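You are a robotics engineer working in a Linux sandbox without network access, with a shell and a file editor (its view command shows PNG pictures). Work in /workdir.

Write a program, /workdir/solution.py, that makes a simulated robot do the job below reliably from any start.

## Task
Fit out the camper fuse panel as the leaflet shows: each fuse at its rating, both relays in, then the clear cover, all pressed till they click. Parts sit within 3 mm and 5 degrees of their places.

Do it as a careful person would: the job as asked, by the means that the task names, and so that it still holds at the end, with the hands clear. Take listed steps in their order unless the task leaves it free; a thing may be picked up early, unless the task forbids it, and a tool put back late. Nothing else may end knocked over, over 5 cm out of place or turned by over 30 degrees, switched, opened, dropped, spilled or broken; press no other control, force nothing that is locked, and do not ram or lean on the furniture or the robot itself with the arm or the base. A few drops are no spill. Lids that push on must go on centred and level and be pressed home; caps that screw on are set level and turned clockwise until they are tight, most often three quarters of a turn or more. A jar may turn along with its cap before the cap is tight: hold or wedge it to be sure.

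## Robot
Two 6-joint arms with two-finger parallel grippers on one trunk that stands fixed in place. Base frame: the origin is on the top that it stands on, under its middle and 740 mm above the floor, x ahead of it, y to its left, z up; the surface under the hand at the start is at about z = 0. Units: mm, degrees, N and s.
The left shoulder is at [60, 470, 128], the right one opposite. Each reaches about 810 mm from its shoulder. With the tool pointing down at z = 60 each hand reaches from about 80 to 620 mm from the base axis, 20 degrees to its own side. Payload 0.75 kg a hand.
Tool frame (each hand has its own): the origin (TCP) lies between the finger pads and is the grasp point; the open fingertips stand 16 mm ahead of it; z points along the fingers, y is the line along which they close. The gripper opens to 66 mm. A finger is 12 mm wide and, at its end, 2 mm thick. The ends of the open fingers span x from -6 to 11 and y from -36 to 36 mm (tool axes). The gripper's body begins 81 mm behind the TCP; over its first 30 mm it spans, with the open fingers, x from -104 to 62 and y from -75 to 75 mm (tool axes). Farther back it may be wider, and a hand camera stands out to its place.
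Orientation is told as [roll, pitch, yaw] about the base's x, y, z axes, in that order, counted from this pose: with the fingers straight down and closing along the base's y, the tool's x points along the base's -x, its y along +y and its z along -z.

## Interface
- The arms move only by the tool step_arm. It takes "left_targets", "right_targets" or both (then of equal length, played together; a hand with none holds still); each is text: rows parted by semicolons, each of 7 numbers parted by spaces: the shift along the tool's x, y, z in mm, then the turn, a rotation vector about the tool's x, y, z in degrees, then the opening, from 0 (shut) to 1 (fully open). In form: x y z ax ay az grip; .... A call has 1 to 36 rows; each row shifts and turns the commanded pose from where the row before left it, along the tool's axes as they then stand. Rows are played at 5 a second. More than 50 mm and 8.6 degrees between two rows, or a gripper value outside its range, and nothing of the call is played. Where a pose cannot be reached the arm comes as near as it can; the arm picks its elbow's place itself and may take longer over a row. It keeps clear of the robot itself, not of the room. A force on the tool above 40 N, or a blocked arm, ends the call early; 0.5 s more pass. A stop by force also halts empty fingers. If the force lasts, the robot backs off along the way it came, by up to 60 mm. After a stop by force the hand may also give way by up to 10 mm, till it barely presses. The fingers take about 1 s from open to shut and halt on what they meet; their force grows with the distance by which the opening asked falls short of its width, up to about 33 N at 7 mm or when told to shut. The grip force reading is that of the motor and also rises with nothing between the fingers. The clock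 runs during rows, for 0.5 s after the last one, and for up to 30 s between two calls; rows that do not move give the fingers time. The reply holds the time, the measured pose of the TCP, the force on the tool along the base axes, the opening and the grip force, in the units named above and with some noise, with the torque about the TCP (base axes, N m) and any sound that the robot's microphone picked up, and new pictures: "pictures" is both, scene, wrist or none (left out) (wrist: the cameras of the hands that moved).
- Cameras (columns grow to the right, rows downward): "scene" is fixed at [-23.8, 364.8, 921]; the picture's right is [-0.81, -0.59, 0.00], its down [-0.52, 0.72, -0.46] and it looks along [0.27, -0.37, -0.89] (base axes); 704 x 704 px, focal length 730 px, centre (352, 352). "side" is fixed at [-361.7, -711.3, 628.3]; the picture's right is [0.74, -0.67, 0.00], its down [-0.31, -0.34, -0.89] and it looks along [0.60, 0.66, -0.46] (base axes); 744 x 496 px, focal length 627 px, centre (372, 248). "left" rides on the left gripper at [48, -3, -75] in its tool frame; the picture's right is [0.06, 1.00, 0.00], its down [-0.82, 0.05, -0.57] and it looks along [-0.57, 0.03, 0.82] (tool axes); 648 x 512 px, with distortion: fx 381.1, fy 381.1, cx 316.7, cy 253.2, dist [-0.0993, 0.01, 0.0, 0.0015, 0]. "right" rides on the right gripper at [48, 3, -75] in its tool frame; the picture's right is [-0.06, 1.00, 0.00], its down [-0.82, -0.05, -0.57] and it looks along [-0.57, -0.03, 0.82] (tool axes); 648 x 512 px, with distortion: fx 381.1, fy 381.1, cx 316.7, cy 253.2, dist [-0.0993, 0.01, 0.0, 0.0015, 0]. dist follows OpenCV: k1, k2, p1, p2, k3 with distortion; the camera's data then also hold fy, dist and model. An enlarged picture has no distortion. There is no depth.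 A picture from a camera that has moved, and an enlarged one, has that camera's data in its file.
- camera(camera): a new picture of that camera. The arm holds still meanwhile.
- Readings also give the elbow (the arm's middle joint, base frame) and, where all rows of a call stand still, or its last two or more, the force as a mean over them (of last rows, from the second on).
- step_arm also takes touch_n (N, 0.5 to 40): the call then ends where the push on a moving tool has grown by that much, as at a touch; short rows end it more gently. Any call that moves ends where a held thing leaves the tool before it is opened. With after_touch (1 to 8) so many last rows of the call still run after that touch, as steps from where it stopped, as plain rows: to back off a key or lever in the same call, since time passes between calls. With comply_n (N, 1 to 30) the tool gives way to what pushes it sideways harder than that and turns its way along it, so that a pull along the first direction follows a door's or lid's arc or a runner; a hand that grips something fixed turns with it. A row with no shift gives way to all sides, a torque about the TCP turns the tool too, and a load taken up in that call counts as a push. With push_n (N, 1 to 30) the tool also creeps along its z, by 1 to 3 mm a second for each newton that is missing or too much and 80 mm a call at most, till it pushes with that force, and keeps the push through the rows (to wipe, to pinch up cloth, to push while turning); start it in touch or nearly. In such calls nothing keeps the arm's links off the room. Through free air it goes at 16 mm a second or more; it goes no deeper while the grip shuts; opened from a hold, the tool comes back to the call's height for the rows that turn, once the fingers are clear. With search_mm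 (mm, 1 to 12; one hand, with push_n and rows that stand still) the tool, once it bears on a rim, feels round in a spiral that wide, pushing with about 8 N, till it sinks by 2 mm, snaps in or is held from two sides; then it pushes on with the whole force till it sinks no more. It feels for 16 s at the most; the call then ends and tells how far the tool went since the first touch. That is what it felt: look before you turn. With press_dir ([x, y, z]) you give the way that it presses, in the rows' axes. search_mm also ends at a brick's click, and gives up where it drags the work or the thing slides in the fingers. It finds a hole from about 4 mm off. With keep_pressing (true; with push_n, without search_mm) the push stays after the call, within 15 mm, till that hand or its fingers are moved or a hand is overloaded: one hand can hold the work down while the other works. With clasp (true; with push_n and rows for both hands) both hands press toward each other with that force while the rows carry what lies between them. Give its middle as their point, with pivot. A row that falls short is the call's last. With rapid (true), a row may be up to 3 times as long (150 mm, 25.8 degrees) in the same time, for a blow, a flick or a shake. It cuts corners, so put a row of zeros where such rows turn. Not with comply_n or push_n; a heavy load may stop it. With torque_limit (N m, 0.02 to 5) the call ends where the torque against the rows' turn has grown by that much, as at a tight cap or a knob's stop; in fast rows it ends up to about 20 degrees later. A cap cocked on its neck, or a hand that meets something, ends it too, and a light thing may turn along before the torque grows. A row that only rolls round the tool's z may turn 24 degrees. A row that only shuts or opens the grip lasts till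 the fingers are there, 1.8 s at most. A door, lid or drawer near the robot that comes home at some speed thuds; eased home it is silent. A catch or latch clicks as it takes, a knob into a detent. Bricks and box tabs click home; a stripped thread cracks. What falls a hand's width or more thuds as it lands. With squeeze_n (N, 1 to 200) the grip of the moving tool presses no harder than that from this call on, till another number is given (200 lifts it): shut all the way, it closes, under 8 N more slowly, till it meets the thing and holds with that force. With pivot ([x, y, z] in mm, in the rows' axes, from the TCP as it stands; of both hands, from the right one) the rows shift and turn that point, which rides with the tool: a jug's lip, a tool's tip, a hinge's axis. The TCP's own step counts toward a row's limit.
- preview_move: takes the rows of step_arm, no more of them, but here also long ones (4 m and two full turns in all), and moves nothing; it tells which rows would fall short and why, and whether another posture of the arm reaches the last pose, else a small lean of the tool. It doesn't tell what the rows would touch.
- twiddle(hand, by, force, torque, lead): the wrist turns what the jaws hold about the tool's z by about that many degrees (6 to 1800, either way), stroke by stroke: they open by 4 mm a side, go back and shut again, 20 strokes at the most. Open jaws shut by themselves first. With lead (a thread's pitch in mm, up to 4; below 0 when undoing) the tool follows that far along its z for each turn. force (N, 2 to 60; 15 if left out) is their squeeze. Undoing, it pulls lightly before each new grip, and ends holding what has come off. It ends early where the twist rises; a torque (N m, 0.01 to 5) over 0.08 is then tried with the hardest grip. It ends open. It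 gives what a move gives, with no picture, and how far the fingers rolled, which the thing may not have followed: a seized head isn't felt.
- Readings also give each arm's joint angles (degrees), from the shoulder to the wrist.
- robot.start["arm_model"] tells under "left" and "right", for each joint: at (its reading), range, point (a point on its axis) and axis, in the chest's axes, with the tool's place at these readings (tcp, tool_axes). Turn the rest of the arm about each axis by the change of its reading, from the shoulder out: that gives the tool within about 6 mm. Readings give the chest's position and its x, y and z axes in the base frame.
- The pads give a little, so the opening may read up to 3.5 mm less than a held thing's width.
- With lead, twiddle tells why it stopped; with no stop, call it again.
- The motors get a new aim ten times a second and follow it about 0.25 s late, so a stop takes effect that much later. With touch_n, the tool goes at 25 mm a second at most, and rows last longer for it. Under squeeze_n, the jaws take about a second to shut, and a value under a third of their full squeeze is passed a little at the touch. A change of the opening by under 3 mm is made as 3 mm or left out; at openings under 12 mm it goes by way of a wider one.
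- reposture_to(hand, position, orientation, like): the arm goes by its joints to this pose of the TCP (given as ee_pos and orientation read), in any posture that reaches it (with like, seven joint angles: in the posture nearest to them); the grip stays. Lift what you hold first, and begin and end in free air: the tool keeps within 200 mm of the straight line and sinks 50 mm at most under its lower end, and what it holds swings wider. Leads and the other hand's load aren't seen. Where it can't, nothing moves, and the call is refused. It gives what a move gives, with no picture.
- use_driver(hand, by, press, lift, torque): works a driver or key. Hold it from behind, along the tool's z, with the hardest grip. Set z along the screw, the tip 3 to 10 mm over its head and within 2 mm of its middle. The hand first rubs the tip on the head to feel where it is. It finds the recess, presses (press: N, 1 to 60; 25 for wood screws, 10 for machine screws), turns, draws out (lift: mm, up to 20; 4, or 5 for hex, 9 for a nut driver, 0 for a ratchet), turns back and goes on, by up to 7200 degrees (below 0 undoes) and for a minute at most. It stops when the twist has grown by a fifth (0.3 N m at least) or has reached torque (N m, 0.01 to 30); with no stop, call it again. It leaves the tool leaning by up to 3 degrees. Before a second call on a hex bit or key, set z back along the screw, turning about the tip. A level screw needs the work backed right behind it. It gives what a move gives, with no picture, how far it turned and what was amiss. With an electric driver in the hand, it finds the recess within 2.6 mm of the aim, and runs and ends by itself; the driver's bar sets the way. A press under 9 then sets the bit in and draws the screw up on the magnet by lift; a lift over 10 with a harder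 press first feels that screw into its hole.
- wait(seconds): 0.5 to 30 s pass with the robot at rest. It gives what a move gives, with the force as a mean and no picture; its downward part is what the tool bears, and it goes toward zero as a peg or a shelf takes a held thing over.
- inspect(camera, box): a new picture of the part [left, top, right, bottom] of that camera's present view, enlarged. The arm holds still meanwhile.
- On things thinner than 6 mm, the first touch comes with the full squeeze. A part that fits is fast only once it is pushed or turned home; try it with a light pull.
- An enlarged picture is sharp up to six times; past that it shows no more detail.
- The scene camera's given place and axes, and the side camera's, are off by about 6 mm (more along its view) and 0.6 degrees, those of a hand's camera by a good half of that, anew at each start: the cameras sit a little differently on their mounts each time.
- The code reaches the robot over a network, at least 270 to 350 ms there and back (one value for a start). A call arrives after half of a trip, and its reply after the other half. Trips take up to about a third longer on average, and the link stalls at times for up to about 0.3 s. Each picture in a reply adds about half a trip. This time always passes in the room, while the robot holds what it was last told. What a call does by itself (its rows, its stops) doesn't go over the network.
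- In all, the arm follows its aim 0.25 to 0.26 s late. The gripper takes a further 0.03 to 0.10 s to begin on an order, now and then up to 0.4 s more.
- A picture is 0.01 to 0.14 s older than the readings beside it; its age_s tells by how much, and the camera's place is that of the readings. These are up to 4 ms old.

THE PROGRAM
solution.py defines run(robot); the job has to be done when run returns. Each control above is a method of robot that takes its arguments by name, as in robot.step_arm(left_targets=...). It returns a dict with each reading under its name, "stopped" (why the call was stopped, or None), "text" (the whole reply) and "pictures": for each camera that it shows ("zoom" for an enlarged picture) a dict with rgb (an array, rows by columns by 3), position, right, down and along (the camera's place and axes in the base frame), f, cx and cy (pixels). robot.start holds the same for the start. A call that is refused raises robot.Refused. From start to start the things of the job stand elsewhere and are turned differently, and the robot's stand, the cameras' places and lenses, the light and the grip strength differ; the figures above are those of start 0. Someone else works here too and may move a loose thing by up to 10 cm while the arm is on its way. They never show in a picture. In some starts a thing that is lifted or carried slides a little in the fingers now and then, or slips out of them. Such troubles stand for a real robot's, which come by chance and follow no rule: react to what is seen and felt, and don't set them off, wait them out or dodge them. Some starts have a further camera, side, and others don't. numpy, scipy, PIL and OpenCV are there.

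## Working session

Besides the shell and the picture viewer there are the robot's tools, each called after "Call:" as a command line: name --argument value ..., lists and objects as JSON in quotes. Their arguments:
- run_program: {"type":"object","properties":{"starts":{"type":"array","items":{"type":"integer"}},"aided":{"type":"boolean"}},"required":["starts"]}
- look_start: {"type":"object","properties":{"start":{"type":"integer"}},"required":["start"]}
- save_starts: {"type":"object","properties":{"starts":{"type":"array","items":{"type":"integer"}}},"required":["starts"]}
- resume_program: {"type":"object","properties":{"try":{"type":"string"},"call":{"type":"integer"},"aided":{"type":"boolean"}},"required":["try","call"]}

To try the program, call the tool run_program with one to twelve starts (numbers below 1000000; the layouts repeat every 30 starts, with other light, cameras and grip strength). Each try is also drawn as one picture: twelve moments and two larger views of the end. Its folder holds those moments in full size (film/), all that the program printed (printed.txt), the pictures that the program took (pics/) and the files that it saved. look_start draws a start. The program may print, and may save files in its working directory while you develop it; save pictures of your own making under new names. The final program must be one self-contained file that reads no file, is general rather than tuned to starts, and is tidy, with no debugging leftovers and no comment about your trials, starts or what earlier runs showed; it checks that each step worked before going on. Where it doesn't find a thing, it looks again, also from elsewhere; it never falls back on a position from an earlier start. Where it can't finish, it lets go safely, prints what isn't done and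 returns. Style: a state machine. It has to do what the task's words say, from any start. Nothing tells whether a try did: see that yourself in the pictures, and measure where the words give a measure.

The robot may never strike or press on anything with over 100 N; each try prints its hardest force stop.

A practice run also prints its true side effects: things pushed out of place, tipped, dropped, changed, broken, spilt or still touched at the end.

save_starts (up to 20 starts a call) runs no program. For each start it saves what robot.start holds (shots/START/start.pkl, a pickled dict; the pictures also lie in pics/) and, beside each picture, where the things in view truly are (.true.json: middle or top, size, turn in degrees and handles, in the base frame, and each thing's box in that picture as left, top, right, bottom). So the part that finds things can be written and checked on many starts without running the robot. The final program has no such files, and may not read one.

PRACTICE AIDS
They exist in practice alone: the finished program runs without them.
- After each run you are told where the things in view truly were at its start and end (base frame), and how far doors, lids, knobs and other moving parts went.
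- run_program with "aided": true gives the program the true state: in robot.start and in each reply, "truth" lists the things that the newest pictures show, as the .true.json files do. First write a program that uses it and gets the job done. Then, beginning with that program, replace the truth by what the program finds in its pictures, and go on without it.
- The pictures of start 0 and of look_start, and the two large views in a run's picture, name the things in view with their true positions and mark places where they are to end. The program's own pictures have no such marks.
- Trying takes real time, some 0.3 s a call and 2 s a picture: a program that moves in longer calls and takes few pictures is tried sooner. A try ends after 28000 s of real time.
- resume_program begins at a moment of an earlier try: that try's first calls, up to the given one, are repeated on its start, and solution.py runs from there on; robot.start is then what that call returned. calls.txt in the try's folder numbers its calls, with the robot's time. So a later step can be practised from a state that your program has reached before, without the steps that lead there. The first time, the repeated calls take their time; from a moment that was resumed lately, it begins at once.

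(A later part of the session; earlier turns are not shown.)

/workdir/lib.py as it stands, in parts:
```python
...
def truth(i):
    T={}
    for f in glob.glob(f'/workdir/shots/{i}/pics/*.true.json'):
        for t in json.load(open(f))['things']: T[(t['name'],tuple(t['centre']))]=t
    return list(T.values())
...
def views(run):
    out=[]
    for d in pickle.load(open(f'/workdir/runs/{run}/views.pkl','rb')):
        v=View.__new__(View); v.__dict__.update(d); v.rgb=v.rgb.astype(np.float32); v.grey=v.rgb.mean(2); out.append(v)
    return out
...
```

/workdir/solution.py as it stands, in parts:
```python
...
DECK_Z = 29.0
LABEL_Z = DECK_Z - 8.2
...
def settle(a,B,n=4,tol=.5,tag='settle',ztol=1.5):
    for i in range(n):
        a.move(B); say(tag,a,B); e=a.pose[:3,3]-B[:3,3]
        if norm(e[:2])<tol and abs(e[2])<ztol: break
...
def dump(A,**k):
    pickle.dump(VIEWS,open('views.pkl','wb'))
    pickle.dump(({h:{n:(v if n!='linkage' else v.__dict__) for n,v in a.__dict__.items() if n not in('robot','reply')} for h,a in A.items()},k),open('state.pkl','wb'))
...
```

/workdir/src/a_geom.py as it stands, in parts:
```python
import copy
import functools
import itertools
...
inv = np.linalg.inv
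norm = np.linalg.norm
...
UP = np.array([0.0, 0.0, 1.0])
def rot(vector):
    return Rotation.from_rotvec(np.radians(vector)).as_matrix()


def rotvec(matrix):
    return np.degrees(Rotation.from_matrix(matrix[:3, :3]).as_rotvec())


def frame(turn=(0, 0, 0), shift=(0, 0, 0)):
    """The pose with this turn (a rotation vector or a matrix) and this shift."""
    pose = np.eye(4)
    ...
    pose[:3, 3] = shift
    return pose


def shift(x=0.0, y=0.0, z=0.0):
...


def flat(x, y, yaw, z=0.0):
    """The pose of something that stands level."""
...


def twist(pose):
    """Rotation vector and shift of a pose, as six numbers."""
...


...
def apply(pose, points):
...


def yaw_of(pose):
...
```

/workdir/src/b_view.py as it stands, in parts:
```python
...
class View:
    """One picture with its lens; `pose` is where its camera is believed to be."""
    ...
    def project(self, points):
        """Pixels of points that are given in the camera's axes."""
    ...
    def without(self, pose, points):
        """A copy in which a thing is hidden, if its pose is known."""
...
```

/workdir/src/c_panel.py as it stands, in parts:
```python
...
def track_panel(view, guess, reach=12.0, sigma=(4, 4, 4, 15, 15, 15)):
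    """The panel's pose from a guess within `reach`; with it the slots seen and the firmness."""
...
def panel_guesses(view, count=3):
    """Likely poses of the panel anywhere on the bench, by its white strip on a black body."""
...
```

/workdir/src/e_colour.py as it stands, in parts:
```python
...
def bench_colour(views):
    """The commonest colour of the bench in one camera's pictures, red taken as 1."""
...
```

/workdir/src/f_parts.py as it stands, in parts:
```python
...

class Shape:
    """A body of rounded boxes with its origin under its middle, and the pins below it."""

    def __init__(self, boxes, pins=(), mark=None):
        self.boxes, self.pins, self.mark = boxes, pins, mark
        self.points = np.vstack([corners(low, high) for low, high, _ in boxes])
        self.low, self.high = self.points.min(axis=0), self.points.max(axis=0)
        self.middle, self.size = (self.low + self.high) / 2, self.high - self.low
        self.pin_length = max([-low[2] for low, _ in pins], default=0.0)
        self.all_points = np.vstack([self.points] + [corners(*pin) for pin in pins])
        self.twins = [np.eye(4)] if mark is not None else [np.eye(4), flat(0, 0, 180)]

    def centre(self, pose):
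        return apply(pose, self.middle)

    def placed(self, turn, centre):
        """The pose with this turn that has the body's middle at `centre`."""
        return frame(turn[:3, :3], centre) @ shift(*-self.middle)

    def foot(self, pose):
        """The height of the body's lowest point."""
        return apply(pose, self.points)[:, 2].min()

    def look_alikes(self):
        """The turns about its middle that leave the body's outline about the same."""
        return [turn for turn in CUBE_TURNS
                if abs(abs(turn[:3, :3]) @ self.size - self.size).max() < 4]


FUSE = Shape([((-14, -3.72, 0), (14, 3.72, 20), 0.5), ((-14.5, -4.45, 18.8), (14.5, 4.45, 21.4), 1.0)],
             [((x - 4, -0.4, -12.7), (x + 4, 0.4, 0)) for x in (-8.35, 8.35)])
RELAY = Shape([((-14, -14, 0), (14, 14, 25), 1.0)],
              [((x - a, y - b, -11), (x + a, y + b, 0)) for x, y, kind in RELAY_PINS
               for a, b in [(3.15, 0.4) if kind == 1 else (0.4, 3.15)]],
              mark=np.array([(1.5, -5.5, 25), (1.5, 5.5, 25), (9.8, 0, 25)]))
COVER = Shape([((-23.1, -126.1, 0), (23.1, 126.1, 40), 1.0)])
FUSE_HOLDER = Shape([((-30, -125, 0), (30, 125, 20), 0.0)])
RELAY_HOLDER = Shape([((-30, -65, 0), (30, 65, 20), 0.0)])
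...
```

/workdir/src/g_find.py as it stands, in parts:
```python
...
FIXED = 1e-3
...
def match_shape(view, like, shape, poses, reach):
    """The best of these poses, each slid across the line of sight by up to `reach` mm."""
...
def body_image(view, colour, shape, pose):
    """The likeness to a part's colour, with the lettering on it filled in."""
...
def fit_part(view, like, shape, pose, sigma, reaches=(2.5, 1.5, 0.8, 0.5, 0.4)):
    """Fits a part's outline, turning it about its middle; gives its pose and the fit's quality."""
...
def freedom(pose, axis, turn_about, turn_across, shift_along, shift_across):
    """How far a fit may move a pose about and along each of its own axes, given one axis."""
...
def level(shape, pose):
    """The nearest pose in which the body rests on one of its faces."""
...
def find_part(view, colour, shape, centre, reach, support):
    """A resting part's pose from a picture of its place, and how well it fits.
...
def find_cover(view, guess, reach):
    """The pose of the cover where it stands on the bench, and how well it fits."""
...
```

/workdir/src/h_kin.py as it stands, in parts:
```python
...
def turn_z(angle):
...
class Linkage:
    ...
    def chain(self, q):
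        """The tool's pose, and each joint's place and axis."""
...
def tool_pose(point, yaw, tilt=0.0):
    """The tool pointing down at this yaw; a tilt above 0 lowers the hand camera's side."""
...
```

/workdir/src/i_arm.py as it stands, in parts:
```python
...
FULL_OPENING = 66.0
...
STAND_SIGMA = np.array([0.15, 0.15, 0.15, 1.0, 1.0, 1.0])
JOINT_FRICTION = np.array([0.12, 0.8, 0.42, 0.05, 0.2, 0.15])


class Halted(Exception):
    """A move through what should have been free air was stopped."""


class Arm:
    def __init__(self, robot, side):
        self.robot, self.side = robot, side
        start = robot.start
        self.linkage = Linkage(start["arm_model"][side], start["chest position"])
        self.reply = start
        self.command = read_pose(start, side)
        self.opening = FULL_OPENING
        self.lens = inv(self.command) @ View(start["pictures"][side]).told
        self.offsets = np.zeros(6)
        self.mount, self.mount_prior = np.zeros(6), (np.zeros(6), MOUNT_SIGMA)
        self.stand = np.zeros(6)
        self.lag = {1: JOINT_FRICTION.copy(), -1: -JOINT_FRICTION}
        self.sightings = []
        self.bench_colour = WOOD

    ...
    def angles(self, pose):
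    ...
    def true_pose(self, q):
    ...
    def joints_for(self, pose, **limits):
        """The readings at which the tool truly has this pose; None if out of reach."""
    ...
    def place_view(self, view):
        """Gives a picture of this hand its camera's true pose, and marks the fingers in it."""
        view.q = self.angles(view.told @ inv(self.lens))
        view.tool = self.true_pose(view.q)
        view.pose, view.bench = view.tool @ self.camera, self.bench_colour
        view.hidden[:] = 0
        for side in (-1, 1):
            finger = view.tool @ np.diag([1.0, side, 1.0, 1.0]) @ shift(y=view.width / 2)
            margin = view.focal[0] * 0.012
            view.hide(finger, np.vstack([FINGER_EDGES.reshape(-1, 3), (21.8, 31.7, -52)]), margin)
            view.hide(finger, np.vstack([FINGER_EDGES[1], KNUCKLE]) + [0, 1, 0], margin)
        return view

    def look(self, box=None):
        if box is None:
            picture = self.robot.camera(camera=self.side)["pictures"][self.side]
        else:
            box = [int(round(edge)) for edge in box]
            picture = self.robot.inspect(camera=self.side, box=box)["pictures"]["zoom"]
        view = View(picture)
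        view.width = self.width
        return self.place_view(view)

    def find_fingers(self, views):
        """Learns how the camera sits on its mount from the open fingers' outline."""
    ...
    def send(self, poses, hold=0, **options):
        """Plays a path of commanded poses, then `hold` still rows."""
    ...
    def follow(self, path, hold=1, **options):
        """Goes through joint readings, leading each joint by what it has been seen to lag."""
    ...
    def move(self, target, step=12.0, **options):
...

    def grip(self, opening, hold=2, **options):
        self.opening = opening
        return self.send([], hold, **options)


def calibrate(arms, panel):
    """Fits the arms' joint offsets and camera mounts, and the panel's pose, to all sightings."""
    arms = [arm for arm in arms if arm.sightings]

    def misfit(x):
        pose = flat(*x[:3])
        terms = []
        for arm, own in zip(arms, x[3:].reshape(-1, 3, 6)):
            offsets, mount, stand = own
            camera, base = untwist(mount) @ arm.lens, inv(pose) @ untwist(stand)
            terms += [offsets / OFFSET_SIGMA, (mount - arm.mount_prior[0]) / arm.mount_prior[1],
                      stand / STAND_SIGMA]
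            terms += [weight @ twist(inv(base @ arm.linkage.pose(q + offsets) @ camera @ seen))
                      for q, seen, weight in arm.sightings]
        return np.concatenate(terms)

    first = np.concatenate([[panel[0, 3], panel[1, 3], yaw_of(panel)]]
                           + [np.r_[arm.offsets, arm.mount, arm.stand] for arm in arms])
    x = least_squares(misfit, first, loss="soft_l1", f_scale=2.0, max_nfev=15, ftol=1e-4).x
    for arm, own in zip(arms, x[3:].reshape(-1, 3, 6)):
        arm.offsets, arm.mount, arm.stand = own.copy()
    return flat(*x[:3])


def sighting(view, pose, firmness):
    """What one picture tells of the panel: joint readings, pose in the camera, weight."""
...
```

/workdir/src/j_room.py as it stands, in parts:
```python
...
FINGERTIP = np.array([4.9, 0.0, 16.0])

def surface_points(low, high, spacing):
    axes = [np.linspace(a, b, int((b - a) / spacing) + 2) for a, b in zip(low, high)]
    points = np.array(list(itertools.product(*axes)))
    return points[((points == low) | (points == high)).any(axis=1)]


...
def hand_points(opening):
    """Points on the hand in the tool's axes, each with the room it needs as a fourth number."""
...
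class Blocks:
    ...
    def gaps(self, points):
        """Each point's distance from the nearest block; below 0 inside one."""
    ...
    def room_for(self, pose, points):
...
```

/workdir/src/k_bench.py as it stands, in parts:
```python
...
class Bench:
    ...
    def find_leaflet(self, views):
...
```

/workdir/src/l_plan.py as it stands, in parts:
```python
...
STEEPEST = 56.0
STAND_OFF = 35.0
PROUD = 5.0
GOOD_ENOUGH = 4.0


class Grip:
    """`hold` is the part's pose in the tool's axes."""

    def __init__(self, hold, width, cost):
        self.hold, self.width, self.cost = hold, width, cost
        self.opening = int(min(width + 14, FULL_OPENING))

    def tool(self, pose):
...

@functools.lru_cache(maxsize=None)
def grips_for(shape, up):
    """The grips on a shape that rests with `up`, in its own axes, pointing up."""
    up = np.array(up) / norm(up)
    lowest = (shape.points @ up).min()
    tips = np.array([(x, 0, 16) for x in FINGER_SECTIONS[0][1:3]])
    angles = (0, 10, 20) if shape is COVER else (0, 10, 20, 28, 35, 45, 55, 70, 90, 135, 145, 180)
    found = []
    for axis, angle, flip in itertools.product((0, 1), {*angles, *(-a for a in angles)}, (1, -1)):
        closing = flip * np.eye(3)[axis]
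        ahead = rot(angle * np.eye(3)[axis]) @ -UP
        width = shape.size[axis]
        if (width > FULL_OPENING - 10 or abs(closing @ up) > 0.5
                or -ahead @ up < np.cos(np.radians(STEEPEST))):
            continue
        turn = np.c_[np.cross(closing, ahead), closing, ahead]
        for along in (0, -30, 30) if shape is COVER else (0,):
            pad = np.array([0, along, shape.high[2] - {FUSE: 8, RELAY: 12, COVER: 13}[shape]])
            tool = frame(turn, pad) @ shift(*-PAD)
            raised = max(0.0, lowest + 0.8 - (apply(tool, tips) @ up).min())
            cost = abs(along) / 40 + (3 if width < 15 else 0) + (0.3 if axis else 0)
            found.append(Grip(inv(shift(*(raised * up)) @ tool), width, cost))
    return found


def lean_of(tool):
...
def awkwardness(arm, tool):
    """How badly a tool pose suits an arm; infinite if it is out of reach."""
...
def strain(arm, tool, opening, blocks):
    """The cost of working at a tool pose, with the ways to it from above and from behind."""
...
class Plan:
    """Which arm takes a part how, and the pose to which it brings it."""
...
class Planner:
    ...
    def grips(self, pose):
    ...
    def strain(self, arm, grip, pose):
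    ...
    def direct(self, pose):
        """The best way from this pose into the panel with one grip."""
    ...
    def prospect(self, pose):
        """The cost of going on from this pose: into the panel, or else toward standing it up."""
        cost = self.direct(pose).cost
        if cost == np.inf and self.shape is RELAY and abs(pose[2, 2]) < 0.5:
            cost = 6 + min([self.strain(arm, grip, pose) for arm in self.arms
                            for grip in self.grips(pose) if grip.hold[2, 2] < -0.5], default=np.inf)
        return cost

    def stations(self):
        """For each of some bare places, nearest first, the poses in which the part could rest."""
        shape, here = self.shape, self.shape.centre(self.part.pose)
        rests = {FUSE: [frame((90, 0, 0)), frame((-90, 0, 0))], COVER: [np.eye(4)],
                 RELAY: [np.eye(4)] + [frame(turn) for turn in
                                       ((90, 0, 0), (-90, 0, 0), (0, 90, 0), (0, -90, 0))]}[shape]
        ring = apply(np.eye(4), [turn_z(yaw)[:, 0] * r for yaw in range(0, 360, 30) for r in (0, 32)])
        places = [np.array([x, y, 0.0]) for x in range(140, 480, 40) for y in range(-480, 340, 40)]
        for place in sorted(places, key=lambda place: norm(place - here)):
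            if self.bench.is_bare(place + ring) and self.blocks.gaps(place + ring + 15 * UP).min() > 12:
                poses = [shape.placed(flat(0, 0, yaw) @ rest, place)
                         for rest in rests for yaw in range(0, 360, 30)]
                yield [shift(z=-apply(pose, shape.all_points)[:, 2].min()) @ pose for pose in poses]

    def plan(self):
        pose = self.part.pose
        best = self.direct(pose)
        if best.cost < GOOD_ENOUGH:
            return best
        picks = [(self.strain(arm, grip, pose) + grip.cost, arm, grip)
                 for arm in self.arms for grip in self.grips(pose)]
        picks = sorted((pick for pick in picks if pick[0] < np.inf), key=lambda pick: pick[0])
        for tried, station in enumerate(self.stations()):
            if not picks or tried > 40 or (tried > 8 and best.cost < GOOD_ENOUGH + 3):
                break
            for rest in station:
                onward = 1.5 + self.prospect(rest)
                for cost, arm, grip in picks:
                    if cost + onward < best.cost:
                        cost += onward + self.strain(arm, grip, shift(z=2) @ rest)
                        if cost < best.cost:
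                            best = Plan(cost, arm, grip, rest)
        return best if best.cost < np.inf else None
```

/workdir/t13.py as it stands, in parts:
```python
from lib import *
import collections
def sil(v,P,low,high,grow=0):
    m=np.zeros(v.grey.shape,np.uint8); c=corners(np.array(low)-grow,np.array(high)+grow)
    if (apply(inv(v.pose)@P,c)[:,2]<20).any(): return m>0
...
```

```bash
cd /workdir; python - <<'E'
s=open('src/l_plan.py').read()
s=s.replace('''    def __init__(self, hold, width, cost):
        self.hold, self.width, self.cost = hold, width, cost
        self.opening = int(min(width + 14, FULL_OPENING))
''','''    def __init__(self, hold, width, cost=0.0, spare=14):
        self.hold, self.width, self.cost = hold, width, cost
        self.opening = int(width + spare)
''')
s=s.replace('''            found.append(Grip(inv(shift(*(raised * up)) @ tool), width, cost))
''','''            tool = shift(*(raised * up)) @ tool
            found.append(Grip(inv(tool), width, cost))
            if -ahead @ up > 0.99:
                found.append(Grip(inv(tool), width, cost + 1, spare=7))
            if -ahead @ up > 0.99 and shape is RELAY:
                found += [Grip(inv(tool @ shift(z=-15)), width, cost + 2 + 1 / spare, spare)
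                          for spare in (7, 12)]
''')
s=s.replace("""        rests = {FUSE: [frame((90, 0, 0)), frame((-90, 0, 0))], COVER: [np.eye(4)],
                 RELAY: [np.eye(4)] + [frame(turn) for turn in
                                       ((90, 0, 0), (-90, 0, 0), (0, 90, 0), (0, -90, 0))]}[shape]
        ring = apply(np.eye(4), [turn_z(yaw)[:, 0] * r for yaw in range(0, 360, 30) for r in (0, 32)])
""","""        turns = [(0, 0, 0), (90, 0, 0), (-90, 0, 0), (0, 90, 0), (0, -90, 0)]
        rests = [frame(turn) for turn in turns[:{COVER: 1, FUSE: 3, RELAY: 5}[shape]]]
        ring = np.array([turn_z(yaw)[:, 0] * r for yaw in range(0, 360, 30) for r in (0, 32)])
""")
s=s.replace("""        cost = self.direct(pose).cost
        if cost == np.inf and""","""        if self.shape is FUSE and pose[2, 2] > 0.9:
            return TOPPLE
        cost = self.direct(pose).cost
        if cost == np.inf and""")
s=s.replace("GOOD_ENOUGH = 4.0","GOOD_ENOUGH = 4.0\nTOPPLE = 12.0")
s=s[:s.index("    def plan(self):")]+'''    def by_station(self, picks, best):
        """Improves on a plan by setting the part down on the way, with one of these picks."""
        for tried, station in enumerate(self.stations()):
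            if not picks or tried > 40 or (tried > 6 and best.cost < picks[0][0] + GOOD_ENOUGH + 1):
                break
            for rest in station:
                usable = [pick for pick in picks if lean_of(pick[2].tool(rest)) < STEEPEST]
                onward = 1.5 + self.prospect(rest) if usable else np.inf
                for cost, arm, grip in usable:
                    if cost + onward < best.cost:
                        cost += onward + self.strain(arm, grip, shift(z=2) @ rest)
                        if cost < best.cost:
                            best = Plan(cost, arm, grip, rest)
        return best if best.cost < np.inf else None

    def plan(self):
        pose = self.part.pose
        best = self.direct(pose)
        if best.cost < GOOD_ENOUGH:
            return best
        picks = [(self.strain(arm, grip, pose) + grip.cost, arm, grip)
                 for arm in self.arms for grip in self.grips(pose)]
        picks.sort(key=lambda pick: pick[0])
        return self.by_station([pick for pick in picks if pick[0] < np.inf], best)
'''
open('src/l_plan.py','w').write(s)

s=open('src/i_arm.py').read()
s=s.replace('''class Halted(Exception):
    """A move through what should have been free air was stopped."""
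''','''STIFFNESS = np.array([2.0, 4.6, 4.0, 1.3, 1.0, 0.3])  # N m per degree


class Halted(Exception):
    """A move through what should have been free air was stopped."""
''').replace("0.2, 0.15])\n\n\nSTIFF","0.2, 0.15])\nSTIFF")
s=s.replace('''    def look(self, box=None):
        if box is None:
            picture = self.robot.camera(camera=self.side)["pictures"][self.side]
        else:
            box = [int(round(edge)) for edge in box]
            picture = self.robot.inspect(camera=self.side, box=box)["pictures"]["zoom"]
''','''    def look(self, point=None, radius=0.0):
        """A picture of the hand's camera: all of it, or enlarged round a point in the room."""
        if point is None:
            picture = self.robot.camera(camera=self.side)["pictures"][self.side]
        else:
            point, size = apply(inv(self.pose @ self.camera), point), self.optics.size
            half = np.clip(radius * self.optics.focal[0] / max(point[2], 30), 50, size.min() / 2)
            middle = np.clip(self.optics.project(point), half, size - half)
            box = [int(edge) for edge in (*(middle - half), *(middle + half))]
            picture = self.robot.inspect(camera=self.side, box=box)["pictures"]["zoom"]
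''')
s=s.replace('''        self.lens = inv(self.command) @ View(start["pictures"][side]).told
''','''        self.optics = View(start["pictures"][side])
        self.lens = inv(self.command) @ self.optics.told
''')
s=s.replace('''    def grip(self, opening, hold=2, **options):
        self.opening = opening
        return self.send([], hold, **options)
''','''    def settle(self, target, within=0.8):
        for _ in range(3):
            if norm(self.pose[:3, 3] - target[:3, 3]) > within:
                self.move(target, 3)
        return norm(self.pose[:3, 3] - target[:3, 3])

    def relax(self):
        """Takes all push out of the command, so that the hand stays put when it lets go."""
        self.send([self.linkage.pose(self.q + (self.lag[1] + self.lag[-1]) / 2)], 1)

    def bear_down(self, pose, point, lead, force):
        """Commands the joints as far beyond a pose as gives this downward force at a point."""
        q = self.joints_for(pose, strict=False)
        tool, places, axes = self.linkage.chain(q)
        torques = np.cross(axes, apply(tool, point) - places) @ (-force * UP) / 1000
        return self.send([self.linkage.pose(q + lead + torques / STIFFNESS)], 2)

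    def grip(self, opening, hold=2, **options):
        self.opening = opening
        return self.send([], hold, **options)
''')
open('src/i_arm.py','w').write(s)
E
cat > src/m_moves.py <<'E'

# ---------------------------------------------------------------------------
# Getting about
# ---------------------------------------------------------------------------
# Ways round obstacles: how far the hand rises, and how far it draws back to its shoulder.
DETOURS = [(0, 0), (30, 0), (65, 0), (65, 60), (120, 0), (120, 90), (190, 60), (150, 180), (230, 180)]


def joint_path(arm, stops, pace):
    """Joint readings, one for each row, that ease from each stop to the next."""
    path = []
    for a, b in zip(stops, stops[1:]):
        way = twist(inv(arm.linkage.pose(a)) @ arm.linkage.pose(b))
        rows = max(abs(b - a).max() / 4.5, norm(way[:3]) / 4.5, norm(way[3:]) / 24) / pace
        count = int(rows + 1.5 * min(rows, 1)) + 1
        path += [a + (b - a) * (1 - np.cos(np.pi * i / count)) / 2 for i in range(1, count + 1)]
    return path


def path_room(arm, path, blocks, points):
    """The least room to spare along a path; less is asked for near its ends."""
    poses = [arm.true_pose(q) for q in path]
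    room = []
    for q, pose in zip(path, poses):
        elbow, wrist = arm.linkage.chain(q)[1][2:4]
        forearm = np.linspace(elbow, wrist, 6)
        room.append(min(blocks.room_for(pose, points), blocks.gaps(forearm).min() - 35))
    places = np.array([pose[:3, 3] for pose in poses])
    wanted = np.min([np.full(len(path), 15.0)] + [
        room[end] - 1 + 0.25 * norm(places - places[end], axis=1) for end in (0, -1)], axis=0)
    return (room - wanted).min()


def travel(arm, target, blocks, load=None):
    """Takes the hand, and the points of its load, to a pose by a way that is clear."""
    points = hand_points(int(max(arm.width, arm.opening)))
    if load is not None:
        points = np.vstack([points, np.c_[load, np.zeros(len(load))]])
    first, last = arm.q, arm.joints_for(target, strict=False)
    best = (-np.inf, None)
    for rise, back in DETOURS:
        stops = [first]
        for pose in (arm.pose, target) if rise else ():
            inward = (arm.linkage.shoulder - pose[:3, 3]) * [1, 1, 0]
            via = shift(*(inward / norm(inward) * min(back, norm(inward) - 200) + rise * UP)) @ pose
            stops.append(arm.joints_for(via, strict=False, longest=592))
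        if any(q[4] < 5 for q in stops[1:]):
            continue
        path = joint_path(arm, stops + [last], 1.0 if load is None else 0.75)
        room = path_room(arm, [first] + path, blocks, points)
        if room > best[0]:
            best = (room, path)
        if room >= 0:
            break
    if arm.follow(best[1], hold=2)["stopped"] or norm((arm.pose - target)[:3, 3]) > 20:
        raise Halted


def aimed(arm, point, distance, yaw, tilt):
    """The tool pose from which the hand's camera sees a point clear of the fingers."""
    tool = tool_pose((0, 0, 0), yaw, tilt)
    camera = tool @ arm.camera
    ray = camera[:3, :3] @ (0, -0.36, 1)
    return shift(*(point - camera[:3, 3] - ray / norm(ray) * distance)) @ tool


def nearest_pose(arms, active, poses_for, blocks, opening, room):
    """Of some tool poses, the arm and pose that are easiest to get to; None if there are none."""
    best = (np.inf, None)
    for arm in arms:
        for tool in poses_for(arm):
            cost = awkwardness(arm, tool)
            if cost < best[0]:
                cost += abs(arm.joints_for(tool) - arm.q).max() / 150 if arm is active else 1.5
                if cost < best[0] and blocks.room_for(tool, hand_points(opening)) > room:
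                    best = (cost, (arm, tool))
    return best[1]


class Descent:
    """Brings a point of the tool straight down onto its place, and then bears on it."""

    def __init__(self, arm, target, point):
        self.arm, self.target, self.point = arm, target, point
        self.lead = None
        self.clicked = False

    @property
    def offset(self):
        return apply(self.arm.pose, self.point) - apply(self.target, self.point)

    @property
    def height(self):
        return self.offset[2]

    def touch(self):
        arm = self.arm
        for height, step in ((12, 4), (4, 2)):
            if arm.move(shift(z=height) @ self.target, step)["stopped"]:
                raise Halted
        self.lead = arm.angles(arm.command) - arm.q
        stalls = 0
        for _ in range(8):
            before = self.offset
            if before[2] < 0.6 or stalls > 2:
                break
            arm.send([shift(*(-0.7 * before[:2]), -min(2.0, before[2] + 0.4)) @ arm.command], 1)
            stalls = 0 if before[2] - self.height > 0.5 else stalls + 1
            if not stalls and self.height > 0.6:
                self.lead = arm.angles(arm.command) - arm.q

    def bear(self, force):
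        """Pushes down with this force; tells whether the arm went on without a stop."""
        reply = self.arm.bear_down(shift(z=self.height) @ self.target, self.point, self.lead, force)
        self.clicked |= any(sound in reply["text"] for sound in ("heard: snap", "heard: click"))
        return not reply["stopped"]
E
cat > src/n_job.py <<'E'

# ---------------------------------------------------------------------------
# The job, as a state machine: each state is a method that names the next one
# ---------------------------------------------------------------------------
# Overview poses: x, the distance out to the arm's side, and tilt.
SURVEY_POSES = {"left": [(325, 170, 12), (240, 170, 0), (200, 170, -20)],
                "right": [(325, 420, 12), (240, 420, 0), (200, 420, -20),
                          (200, 130, -20), (240, 130, 0), (325, 130, 12)]}
# Views of the panel, as for the left arm: yaw, tilt, where along the panel, distance.
PANEL_VIEWS = [(0, 20, 20, 230), (60, -15, 60, 220), (-70, 25, 30, 200), (-90, 0, 50, 230)]
AIMS = [(0, 0), (0, 0), (0, 1.2), (0, -1.2), (1.6, 0), (-1.6, 0), (1.4, 1.4), (-1.4, -1.4),
        (1.4, -1.4), (-1.4, 1.4), (0, 2.4), (0, -2.4)]
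MOST_VISITS = {"survey": 5, "calibrate": 3, "locate": 14, "plan": 14, "insert": 7, "press": 6}


class Dropped(Exception):
    """The part is no longer in the hand."""


class Job:
    def __init__(self, robot):
        self.robot = robot
        self.arms = [Arm(robot, side) for side in ("left", "right")]
        self.bench = Bench(self.arms)
        self.arm = None
        self.part = self.bench.parts[0]
        self.plan_made = self.grip = self.panel_here = None
        self.views = []
        self.calibrated = False
        self.visits = collections.Counter()

    def run(self, state="start"):
        while state != "done":
            self.visits[state] += 1
            if self.visits[state] > MOST_VISITS.get(state, 20) and state != "finish":
                state = "finish"
            state = self.step(state)
        for part in self.bench.parts:
            if not part.fitted:
                print("Not done:", part.name)

    def step(self, state):
        try:
            return getattr(self, state)()
        except (Halted, Dropped, self.robot.Refused):
            return "done" if state == "finish" else "recover"

    # --- shared moves ------------------------------------------------------
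    def go(self, target):
        """Moves the working arm, and makes sure that what it carries is still there."""
        held = self.part if self.grip else None
        load = apply(self.grip.hold, held.shape.hull) if held else None
        travel(self.arm, target, self.bench.blocks(without=held), load)
        self.check_grip()

    def slide(self, target, step=8.0):
        if self.arm.move(target, step)["stopped"]:
            raise Halted
        self.check_grip()

    def check_grip(self):
        if self.grip and self.arm.width < self.grip.width - 6:
            raise Dropped

    def park(self):
        self.go(tool_pose((300, self.arm.linkage.shoulder[1], 280), 0))

    def use(self, arm):
        if self.arm not in (None, arm):
            self.park()
        self.arm = arm

    def go_to_view(self, point, distance, yaws=range(0, 360, 30)):
        """Brings a hand's camera to look at a point; tells whether one could."""
        def poses(arm):
            return [aimed(arm, point, distance + more, yaw, tilt)
                    for yaw in yaws for tilt in (0, 15, -15, 30) for more in (0, -25)]
        found = nearest_pose(self.arms, self.arm, poses, self.bench.blocks(), 66, 12)
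        if found:
            self.use(found[0])
            self.arm.opening = FULL_OPENING
            self.go(found[1])
        return found is not None

    def sight_panel(self, view, guesses):
        """Notes how this hand's camera sees the panel; gives the pose seen, or None."""
        tracks = [track_panel(view, guess, 18, (8, 8, 8, 30, 30, 30)) for guess in guesses]
        tracks = [track for track in tracks if track and len(track[1]) >= 6]
        if not tracks:
            return None
        pose, _, firmness = max(tracks, key=lambda track: len(track[1]))
        view.arm.sightings.append(sighting(view, pose, firmness))
        return pose

    def measure_hold(self):
        """Sees how the part sits between the fingers."""
        arm, part = self.arm, self.part
        hold = find_held(arm, part.colour, part.shape, self.grip.hold)
        if hold is not None:
            self.grip = Grip(hold, self.grip.width, spare=9)
        return hold is not None

    def let_go(self):
        arm = self.arm
        arm.relax()
        self.part.pose = arm.pose @ self.grip.hold
        opening, self.grip = self.grip.opening, None
        arm.grip(opening, 3)
        self.slide(arm.pose @ shift(z=-STAND_OFF))

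    # --- states ------------------------------------------------------------
    def start(self):
        for self.arm in reversed(self.arms):
            self.slide(shift(x=-25, z=max(0, 270 - self.arm.pose[2, 3])) @ self.arm.pose, 25)
            if self.arm is not self.arms[0]:
                self.park()
        return "survey"

    def survey(self):
        """Takes pictures that together show the whole bench."""
        self.views = []
        for arm in sorted(self.arms, key=lambda arm: arm is not self.arm):
            self.use(arm)
            arm.opening = FULL_OPENING
            outward = np.sign(arm.linkage.shoulder[1])
            sway = 25 * (self.visits["survey"] % 3 - 1)
            for x, y, tilt in SURVEY_POSES[arm.side]:
                self.go(tool_pose((x, outward * y + sway, 315), 0, tilt))
                self.views.append(arm.look())
        return "read" if self.calibrated else "calibrate"

    def calibrate(self):
        """Finds the panel, and learns from views of it what each arm's readings are off by."""
        bench = self.bench
        for arm in self.arms:
            own = [view for view in self.views if view.arm is arm]
            arm.bench_colour, arm.sightings = bench_colour(own), []
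            arm.find_fingers(own)
        for view in self.views:
            view.arm.place_view(view)
        seen = None
        for view in reversed(self.views):
            if seen is None:
                seen = self.sight_panel(view, panel_guesses(view))
        if seen is None:
            return "survey"
        bench.panel = calibrate(self.arms, flat(*seen[:2, 3], yaw_of(seen)))
        bench.find_leaflet([view.arm.place_view(view) for view in self.views])
        for arm in sorted(self.arms, key=lambda arm: arm is not self.arm):
            self.use(arm)
            outward = np.sign(arm.linkage.shoulder[1])
            for yaw, tilt, along, distance in PANEL_VIEWS:
                poses = [aimed(arm, apply(bench.panel, (0, outward * (along + more), DECK_Z)),
                               distance, outward * yaw, tilt) for more in (0, 40, 80, 120)]
                poses = [pose for pose in poses if awkwardness(arm, pose) < np.inf
                         and bench.blocks().room_for(pose, hand_points(66)) > 25]
                if not poses:
                    continue
                self.go(poses[0])
                self.views.append(arm.look())
                steps = (0, -22, 22) if len(arm.sightings) < 3 else (0,)
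                if self.sight_panel(self.views[-1], [bench.panel @ shift(x, y) for x in steps
                                                     for y in steps]) is not None:
                    bench.panel = calibrate(self.arms, bench.panel)
        for arm in self.arms:
            arm.sightings = []
        for view in self.views:
            self.sight_panel(view.arm.place_view(view), [bench.panel])
        bench.panel = calibrate(self.arms, bench.panel)
        self.calibrated = all(len(arm.sightings) >= 2 for arm in self.arms)
        return "read" if self.calibrated else "survey"

    def read(self):
        self.bench.read([view.arm.place_view(view) for view in self.views])
        self.views = []
        return "locate"

    def locate(self):
        """Looks closely at the part that is next."""
        part, shape = self.part, self.part.shape
        if part.pose is None:
            return "survey"
        centre, quality = shape.centre(part.pose), 0.0
        if shape is COVER:
            if self.go_to_view(centre, 290, [yaw_of(part.pose) + turn for turn in
                                             (0, 180, 25, -25, 155, 205)]):
                pose, quality = find_cover(self.arm.look(), level(shape, part.pose), 35)
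        elif self.go_to_view(centre, 170):
            pose, quality = find_part(self.arm.look(centre, 48), part.colour, shape, centre, 28,
                                      self.bench.support)
        if quality > 0.4:
            part.pose, part.rough = pose, False
            return "plan"
        part.rough = True
        part.pose = shape.placed(np.eye(4), part.other_places.pop(0)) if part.other_places else None
        return "locate"

    def plan(self):
        self.plan_made = Planner(self.bench, self.arms, self.arm, self.part).plan()
        return "pick" if self.plan_made else "survey"

    def pick(self):
        part, shape, grip = self.part, self.part.shape, self.plan_made.grip
        self.use(self.plan_made.arm)
        arm = self.arm
        arm.opening = grip.opening
        self.go(grip.tool(part.pose) @ shift(z=-STAND_OFF))
        pose = find_again(arm, part.colour, shape, part.pose)
        if pose is None:
            return "locate"
        change, part.pose = twist(inv(part.pose) @ pose), pose
        if norm(change[:3]) > 8 or norm(change[3:]) > 12:
            return "locate"
        tool = grip.tool(pose)
        self.slide(tool @ shift(z=-22))
        self.slide(tool, 4)
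        if arm.settle(tool) < 4:
            hold = inv(arm.pose) @ pose
            arm.grip(0, 6, squeeze_n=14 if shape is COVER else 200)
            if abs(arm.width - grip.width + 1) < 4:
                self.grip = Grip(centred(shape, hold), grip.width, spare=9)
                if self.measure_hold():
                    self.slide(shift(z=STAND_OFF) @ arm.pose, 5)
                    return "carry"
        self.grip = None
        arm.grip(grip.opening, 3)
        self.slide(arm.pose @ shift(z=-STAND_OFF))
        return "locate"

    def carry(self):
        """Brings the part over its place, and sees whether it has slid on the way."""
        plan = self.plan_made
        self.measure_hold()
        self.go(shift(z=30) @ self.grip.tool(plan.target))
        self.measure_hold()
        planner = Planner(self.bench, self.arms, self.arm, self.part)
        if planner.strain(self.arm, self.grip, shift(z=2) @ plan.target) == np.inf:
            return "put_aside"
        return "insert" if plan.final else "set_down"

    def put_aside(self):
        """Plans to set the part down wherever the present grip allows."""
        self.part.pose = self.arm.pose @ self.grip.hold
        planner = Planner(self.bench, self.arms, self.arm, self.part)
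        self.plan_made = planner.by_station([(0.0, self.arm, self.grip)], Plan())
        if self.plan_made is None:
            return "insert"
        self.go(shift(z=30) @ self.grip.tool(self.plan_made.target))
        self.measure_hold()
        return "set_down"

    def set_down(self):
        part, rest = self.part, self.plan_made.target
        foot = apply(inv(rest), part.shape.centre(rest) * [1, 1, 0])
        descent = Descent(self.arm, self.grip.tool(rest), apply(self.grip.hold, foot))
        descent.touch()
        descent.bear(3)
        self.let_go()
        part.pose, part.other_places = rest, []
        return "locate"

    def insert(self):
        """Feels the part into its socket, far enough for it to stand by itself."""
        arm, part, shape = self.arm, self.part, self.part.shape
        view = arm.look().without(arm.pose @ self.grip.hold, shape.all_points)
        track = track_panel(view, self.bench.panel, 5, (1, 1, 1, 3, 3, 3))
        seat = (track[0] if track else self.bench.panel) @ part.seat
        seat = max((seat @ twin for twin in shape.twins),
                   key=lambda pose: np.trace((inv(pose) @ arm.pose @ self.grip.hold)[:3, :3]))
        for number, aim in enumerate(AIMS):
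            if number % 2 == 0 and number:
                self.measure_hold()
            entry = shift(*aim, shape.travel) @ seat
            descent = Descent(arm, self.grip.tool(entry),
                              apply(self.grip.hold, (0, 0, -shape.pin_length)))
            descent.touch()
            for force in (4, 7, 10, 12, 14, 14):
                if not descent.bear(force) or descent.height < -5.5:
                    break
                if force > 10 and descent.height > -1:
                    break
            self.check_grip()
            if descent.height < -3:
                self.let_go()
                return "press"
            self.slide(shift(z=12) @ descent.target, 3)
        return "put_aside"

    def press(self):
        """Presses the part home with the tips of the shut fingers."""
        part, shape = self.part, self.part.shape
        seat = self.bench.panel @ part.seat
        blocks = self.bench.blocks(without=part)
        home = []
        for along in (0, 75, -75) if shape is COVER else (0,):
            top = apply(seat, (0, along, shape.high[2]))
            poses = [tool_pose(top, yaw_of(seat) + yaw, tilt) @ shift(*-FINGERTIP)
                     for yaw in (90, -90) for tilt in (0, 10, -10, 20, -20)]
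            found = nearest_pose(self.arms, self.arm, lambda arm: [shift(z=30) @ pose for pose in poses],
                                 blocks, 0, 0)
            if found is None:
                return "finish"
            self.use(found[0])
            self.arm.opening = 0
            self.go(found[1])
            self.arm.grip(0, 2)
            proud = np.clip(part.pose[2, 3] - seat[2, 3], 1, shape.travel)
            descent = Descent(self.arm, shift(z=proud - 30) @ found[1], FINGERTIP)
            descent.touch()
            for force in (8, 14, 18, 21, 24, 27, 30):
                if not descent.bear(force) or (descent.clicked and force > 14):
                    break
            home.append(abs(descent.height + proud) < 1.8)
            self.arm.relax()
            self.slide(found[1])
        if not all(home):
            return "press" if self.visits["press"] % 2 else "locate"
        part.pose, part.fitted = seat, True
        return "next_part"

    def next_part(self):
        self.visits.clear()
        self.part = next((part for part in self.bench.parts if not part.fitted), None)
        return "locate" if self.part else "finish"

    def recover(self):
        """After a stop or a drop: up and away, then on from what is seen."""
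        arm = self.arm
        if self.grip and arm.width < self.grip.width - 6:
            self.grip = None
        arm.move(shift(z=45) @ arm.pose)
        return "carry" if self.grip else "survey"

    def finish(self):
        if self.grip and self.put_aside() == "set_down":
            self.set_down()
        self.arm.opening = FULL_OPENING
        self.park()
        return "done"


def run(robot):
    Job(robot).run()
E
python - <<'E'
s=open('/workdir/src/a_geom.py').read()
s=s.replace("import copy\n","import collections\nimport copy\n"); open('/workdir/src/a_geom.py','w').write(s)
s=open('/workdir/src/i_arm.py').read()
s=s.replace("        view.q = self.angles(view.told @ inv(self.lens))\n","        view.arm, view.q = self, self.angles(view.told @ inv(self.lens))\n"); open('/workdir/src/i_arm.py','w').write(s)
s=open('/workdir/src/f_parts.py').read()
s=s.replace("""        self.twins =""","""        self.travel = self.pin_length or DECK_Z - LABEL_Z
        self.hull = np.vstack([self.all_points, surface_points(self.low, self.high, 30)])
        self.twins =""")
j=open('/workdir/src/j_room.py').read()
f=j[j.index("def surface_points"):j.index("@functools")]
open('/workdir/src/j_room.py','w').write(j.replace(f,""))
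s=s.replace("class Shape:",f+"class Shape:")
open('/workdir/src/f_parts.py','w').write(s)
s=open('/workdir/src/g_find.py').read()
s+='''

def find_again(arm, colour, shape, pose):
    """A part's pose from the hand that is about to take it; None if it isn't there."""
    centre = shape.centre(pose)
    view = arm.look() if shape is COVER else arm.look(centre, 36)
    if shape is COVER:
        pose, quality = find_cover(view, pose, 12)
        return pose if quality > 0.35 else None
    like = body_image(view, colour, shape, pose)
    poses = [shape.placed(flat(0, 0, yaw) @ pose, centre) for yaw in (0, -5, 5, -10, 10)]
    pose, fill = match_shape(view, like, shape, poses, 12)
    pose, quality = fit_part(view, like, shape, pose, freedom(pose, UP, 4, FIXED, 2, 4))
    return pose if fill > 0.3 and quality > 0.35 else None


def centred(shape, hold):
    """A part's pose in the tool's axes once the fingers have squared and centred it."""
    axis = hold[:3, abs(hold[1, :3]).argmax()]
    turn = rot(np.degrees(np.cross(axis, (0, np.sign(axis[1]), 0)))) @ hold[:3, :3]
    return shape.placed(turn, shape.centre(hold) * [1, 0, 1])


def find_held(arm, colour, shape, hold):
    """A held part's pose in the tool's axes, from where it was before; None if it isn't seen."""
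    if shape is COVER:
        arm.look()
        return hold
    view = arm.look(shape.centre(arm.pose @ hold), 32)
    view.hidden[:] = 0
    pose, closing = view.tool @ hold, view.tool[:3, 1]
    like = body_image(view, colour, shape, pose)
    sigma = freedom(pose, closing, 6, 1, 0.7, 4)
    best, quality = fit_part(view, like, shape, pose, sigma)
    if quality < 0.75:
        poses = [shape.placed(frame(angle * closing) @ pose, shape.centre(pose) + near * view.pose[:3, 2])
                 for near in (0, -5, 5, 10) for angle in (0, -8, 8, -16, 16, -26, 26, -38, 38)]
        pose, _ = match_shape(view, like, shape, poses, 12)
        other, better = fit_part(view, like, shape, pose, sigma, (4, 3, 2.5, 1.5, 0.8, 0.5, 0.4))
        if better > quality + 0.1:
            best, quality = other, better
    return inv(view.tool) @ best if quality > 0.35 else None
'''
open('/workdir/src/g_find.py','w').write(s)
E
cp dev.py dev_old.py
cat > dev.py <<'E'


# ======== development only ========
import pickle,os,sys,types,time,glob,json
np.set_printoptions(suppress=True,precision=2,linewidth=200)
_m=types.ModuleType('sol'); sys.modules['sol']=_m
for _n,_c in list(globals().items()):
    if isinstance(_c,type) and _n in('View','Arm','Linkage','Bench','Part','Grip','Plan','Job','Blocks','Descent','Shape'): _c.__module__='sol'; setattr(_m,_n,_c)
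SHAPES=dict(FUSE=FUSE,RELAY=RELAY,COVER=COVER,FUSE_HOLDER=FUSE_HOLDER,RELAY_HOLDER=RELAY_HOLDER)
class Spy:
    def __init__(s,r,n=0): s.r,s.n,s.start,s.Refused,s.t,s.truth=r,n,r.start,r.Refused,0,{}
    def __getattr__(s,k):
        f=getattr(s.r,k)
        def g(**kw):
            s.n+=1
            try: x=f(**kw)
            except s.Refused as e: print('   !!REFUSED',k,e); raise
            s.t=x.get('t',s.t)
            for t in x.get('truth',[]) or []: s.truth.setdefault(t['name'],[]).append((s.n,t))
            ex=[l for l in x['text'].split('\n') if l and not l.startswith(('t:','left_','right_','left j','right j','chest','pict','stops so far')) ]
            if ex and k=='step_arm': print('   !!',s.n,[e[:230] for e in ex])
            return x
        return g
class Pk(pickle.Pickler):
    def persistent_id(s,o):
        if isinstance(o,Spy): return 'robot'
        if isinstance(o,Shape): return [k for k,v in SHAPES.items() if v is o][0]
    def reducer_override(s,o):
        if isinstance(o,View):
            d=dict(o.__dict__); d['rgb']=cv2.imencode('.png',o.rgb.astype(np.uint8))[1]; d['grey']=None; d['hidden']=np.packbits(o.hidden)
            return _mkview,(),d,None,None,_setview
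        return NotImplemented
def _mkview(): return View.__new__(View)
def _setview(v,d):
    v.__dict__.update(d); v.rgb=cv2.imdecode(d['rgb'],1).astype(np.float32); v.grey=v.rgb.mean(2); v.hidden=np.unpackbits(d['hidden'])[:v.grey.size].reshape(v.grey.shape)
for _f in(_mkview,_setview): _f.__module__='sol'; setattr(_m,_f.__name__,_f)
def save(o,f):
    with open(f,'wb') as h: Pk(h).dump(o)
def load(f,robot=None):
    class U(pickle.Unpickler):
        def persistent_load(s,k): return robot if k=='robot' else SHAPES[k]
    return U(open(f,'rb')).load()
def light(a):
    b=copy.copy(a); b.optics=None; b.sightings=[]; b.reply={k:v for k,v in a.reply.items() if k not in('pictures','truth')}; return b
SPY=None
def watch(name,fmt):
    f=globals()[name]
    def g(*a,**k):
        r=f(*a,**k); print('    ',name,fmt(r,*a,**k)); return r
    globals()[name]=g
def install(robot):
    global SPY
    SPY=robot; os.makedirs('st',exist_ok=True)
    step=Job.step
    def mystep(s,state):
        for a in s.arms: a.reply={k:v for k,v in a.reply.items() if k not in('pictures','truth')}
        save((s,state),f'st/{SPY.n:04d}_{state}.pkl')
        print(f'[{SPY.n}] t={SPY.t:.0f} {state} {s.part.name if s.part else ""} {s.arm.side if s.arm else ""}',flush=True)
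        t0=time.process_time()
        try: r=getattr(s,state)()
        except (Halted,Dropped,s.robot.Refused) as e:
            import traceback; print('   EXC',type(e).__name__,[f'{x.name}:{x.lineno}' for x in traceback.extract_tb(e.__traceback__)][1:],s.arm.pose[:3,3],s.arm.width)
            class J: 
                robot=s.robot
            def boom(): raise e
            setattr(s,state,boom)
            try: r=step(s,state)
            finally: delattr(s,state)
        if state=='plan' and s.plan_made:
            p=s.plan_made; sg=lambda T:int(round(lean_of(T)*np.sign(-T[2,0]+1e-6)))
            print('     plan',p.arm.side,sg(p.grip.tool(s.part.pose)),'>',sg(p.grip.tool(p.target)),'open',p.grip.opening,'cost %.1f'%p.cost,'final' if p.final else ('station',p.target[:3,3],p.target[2,:3]),'cpu %.1f'%(time.process_time()-t0))
        if state=='calibrate' and s.bench.panel is not None:
            print('     panel',twist(s.bench.panel))
            for a in s.arms: print('     ',a.side,len(a.sightings),a.offsets,a.mount,a.mount_prior[1][3]<1,'resid',np.array([twist(inv(s.bench.panel)@a.true_pose(q)@a.camera@seen) for q,seen,w in a.sightings]).std(0))
        if state=='read':
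            b=s.bench; print('     leaflet',None if b.leaflet is None else twist(b.leaflet@shift(96.5))[2:5],'holders',[twist(p)[2:5] for _,p in b.holders],[(p.colour,None if p.pose is None else p.pose[:2,3].round(),len(p.other_places)) for p in b.parts if not p.fitted])
        return r
    Job.step=mystep
    look=Arm.look
    def mylook(s,*a,**k):
        v=look(s,*a,**k); v.n=SPY.n; w=copy.copy(v); w.arm=light(s); save(w,f'st/v{SPY.n:04d}.pkl'); return v
    Arm.look=mylook
    watch('find_part',lambda r,v,*a:f'v{v.n} q={r[1]:.2f} {a[1].centre(r[0])} up {r[0][2,:3]} moved {a[1].centre(r[0])-a[2]}')
    watch('find_cover',lambda r,v,g,*a:f'v{v.n} q={r[1]:.2f} {twist(r[0])} moved {twist(inv(g)@r[0])}')
    watch('find_again',lambda r,arm,c,sh,p:f'v{SPY.n} q={LASTQ[0]:.2f} '+('None' if r is None else str(twist(inv(p)@r))))
    watch('find_held',lambda r,arm,c,sh,p:f'v{SPY.n} q={LASTQ[0]:.2f} w={arm.width} '+('None' if r is None else str(twist(inv(p)@r))))
    fp=fit_part
    def myfit(*a,**k):
        r=fp(*a,**k); LASTQ[0]=r[1]; return r
    globals()['fit_part']=myfit
    tp=track_panel
    def mytp(v,g,reach,sigma):
        r=tp(v,g,reach,sigma)
        if reach<10: print('     panel here',f'v{v.n}',None if r is None else (len(r[1]),twist(inv(g)@r[0])))
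        return r
    globals()['track_panel']=mytp
    touch,bear=Descent.touch,Descent.bear
    def mytouch(s):
        touch(s); print('     touch',s.offset,'F',s.arm.force,'rot',rotvec(s.arm.pose@inv(s.target)))
    def mybear(s,f,*a):
        r=bear(s,f,*a); print(f'       F{f} {s.offset} {s.arm.force}'); return r
    Descent.touch,Descent.bear=mytouch,mybear
LASTQ=[0]
def resume(robot,run,n,state=None):
    f=sorted(glob.glob(f'/workdir/runs/{run}/st/{n:04d}_{state or "*"}.pkl'),key=os.path.getmtime)[0]
    spy=Spy(robot,n); install(spy); job,state=load(f,spy); return job,state
def run(robot):
    spy=Spy(robot); install(spy); Job(spy).run()
E
echo > e.py; sh mk.sh; python t19.py 0 3 7 22 24 27
```

```text
0: l0>0:0.0 | l0>0:0.0 | l-10>-10:0.1 | l-10>-10:0.2 | r0>0:0.4 | l45>-45:4.0S[220  40] r0>0:0.4 | r0>0:6.2L[ 272 -240] r55>-35:2.7 | r0>0:0.0 |  2.5
3: l0>0:0.0 | l-10>-10:0.1 | l-20>-20:0.5 | l-20>-20:0.9 | r-10>-10:0.7 | l0>0:4.0L[174 -29] r45>-45:2.9 | r0>0:6.1L[ 306 -291] r45>-45:2.5 | r0>0:0.0 |  1.9
7: l-10>-10:0.1 | l20>20:0.5 | l-20>-20:0.9 | l-28>-28:1.5 | r0>0:0.4 | r0>0:5.2L[ 174 -149] r-35>55:2.7 | r45>-45:4.0S[140 -80] r0>0:0.0 | r0>0:0.0 |  2.0
22: l0>0:0.0 | l-10>-10:0.1 | l-10>-10:0.3 | l-20>-20:0.5 | r10>10:0.5 | r45>45:7.2L[ 174 -189] r-35>55:2.7 | r0>0:0.0 | r0>0:0.0 |  3.8
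24: l-10>-10:0.1 | l20>20:0.5 | l-20>-20:1.0 | l-28>-28:1.5 | r20>20:1.1 | r0>0:4.2L[311 -86] r55>-35:2.7 | r0>0:6.2L[ 311 -126] r55>-35:2.7 | r0>0:0.0 |  1.9
27: l0>0:0.0 | l0>0:0.0 | l0>0:0.0 | l-10>-10:0.1 | l-20>-20:0.5 | r0>0:4.9L[ 191 -114] r55>-35:2.7 | r0>0:6.3L[ 214 -229] r-35>55:2.7 | r-10>-10:0.1 |  3.5
```

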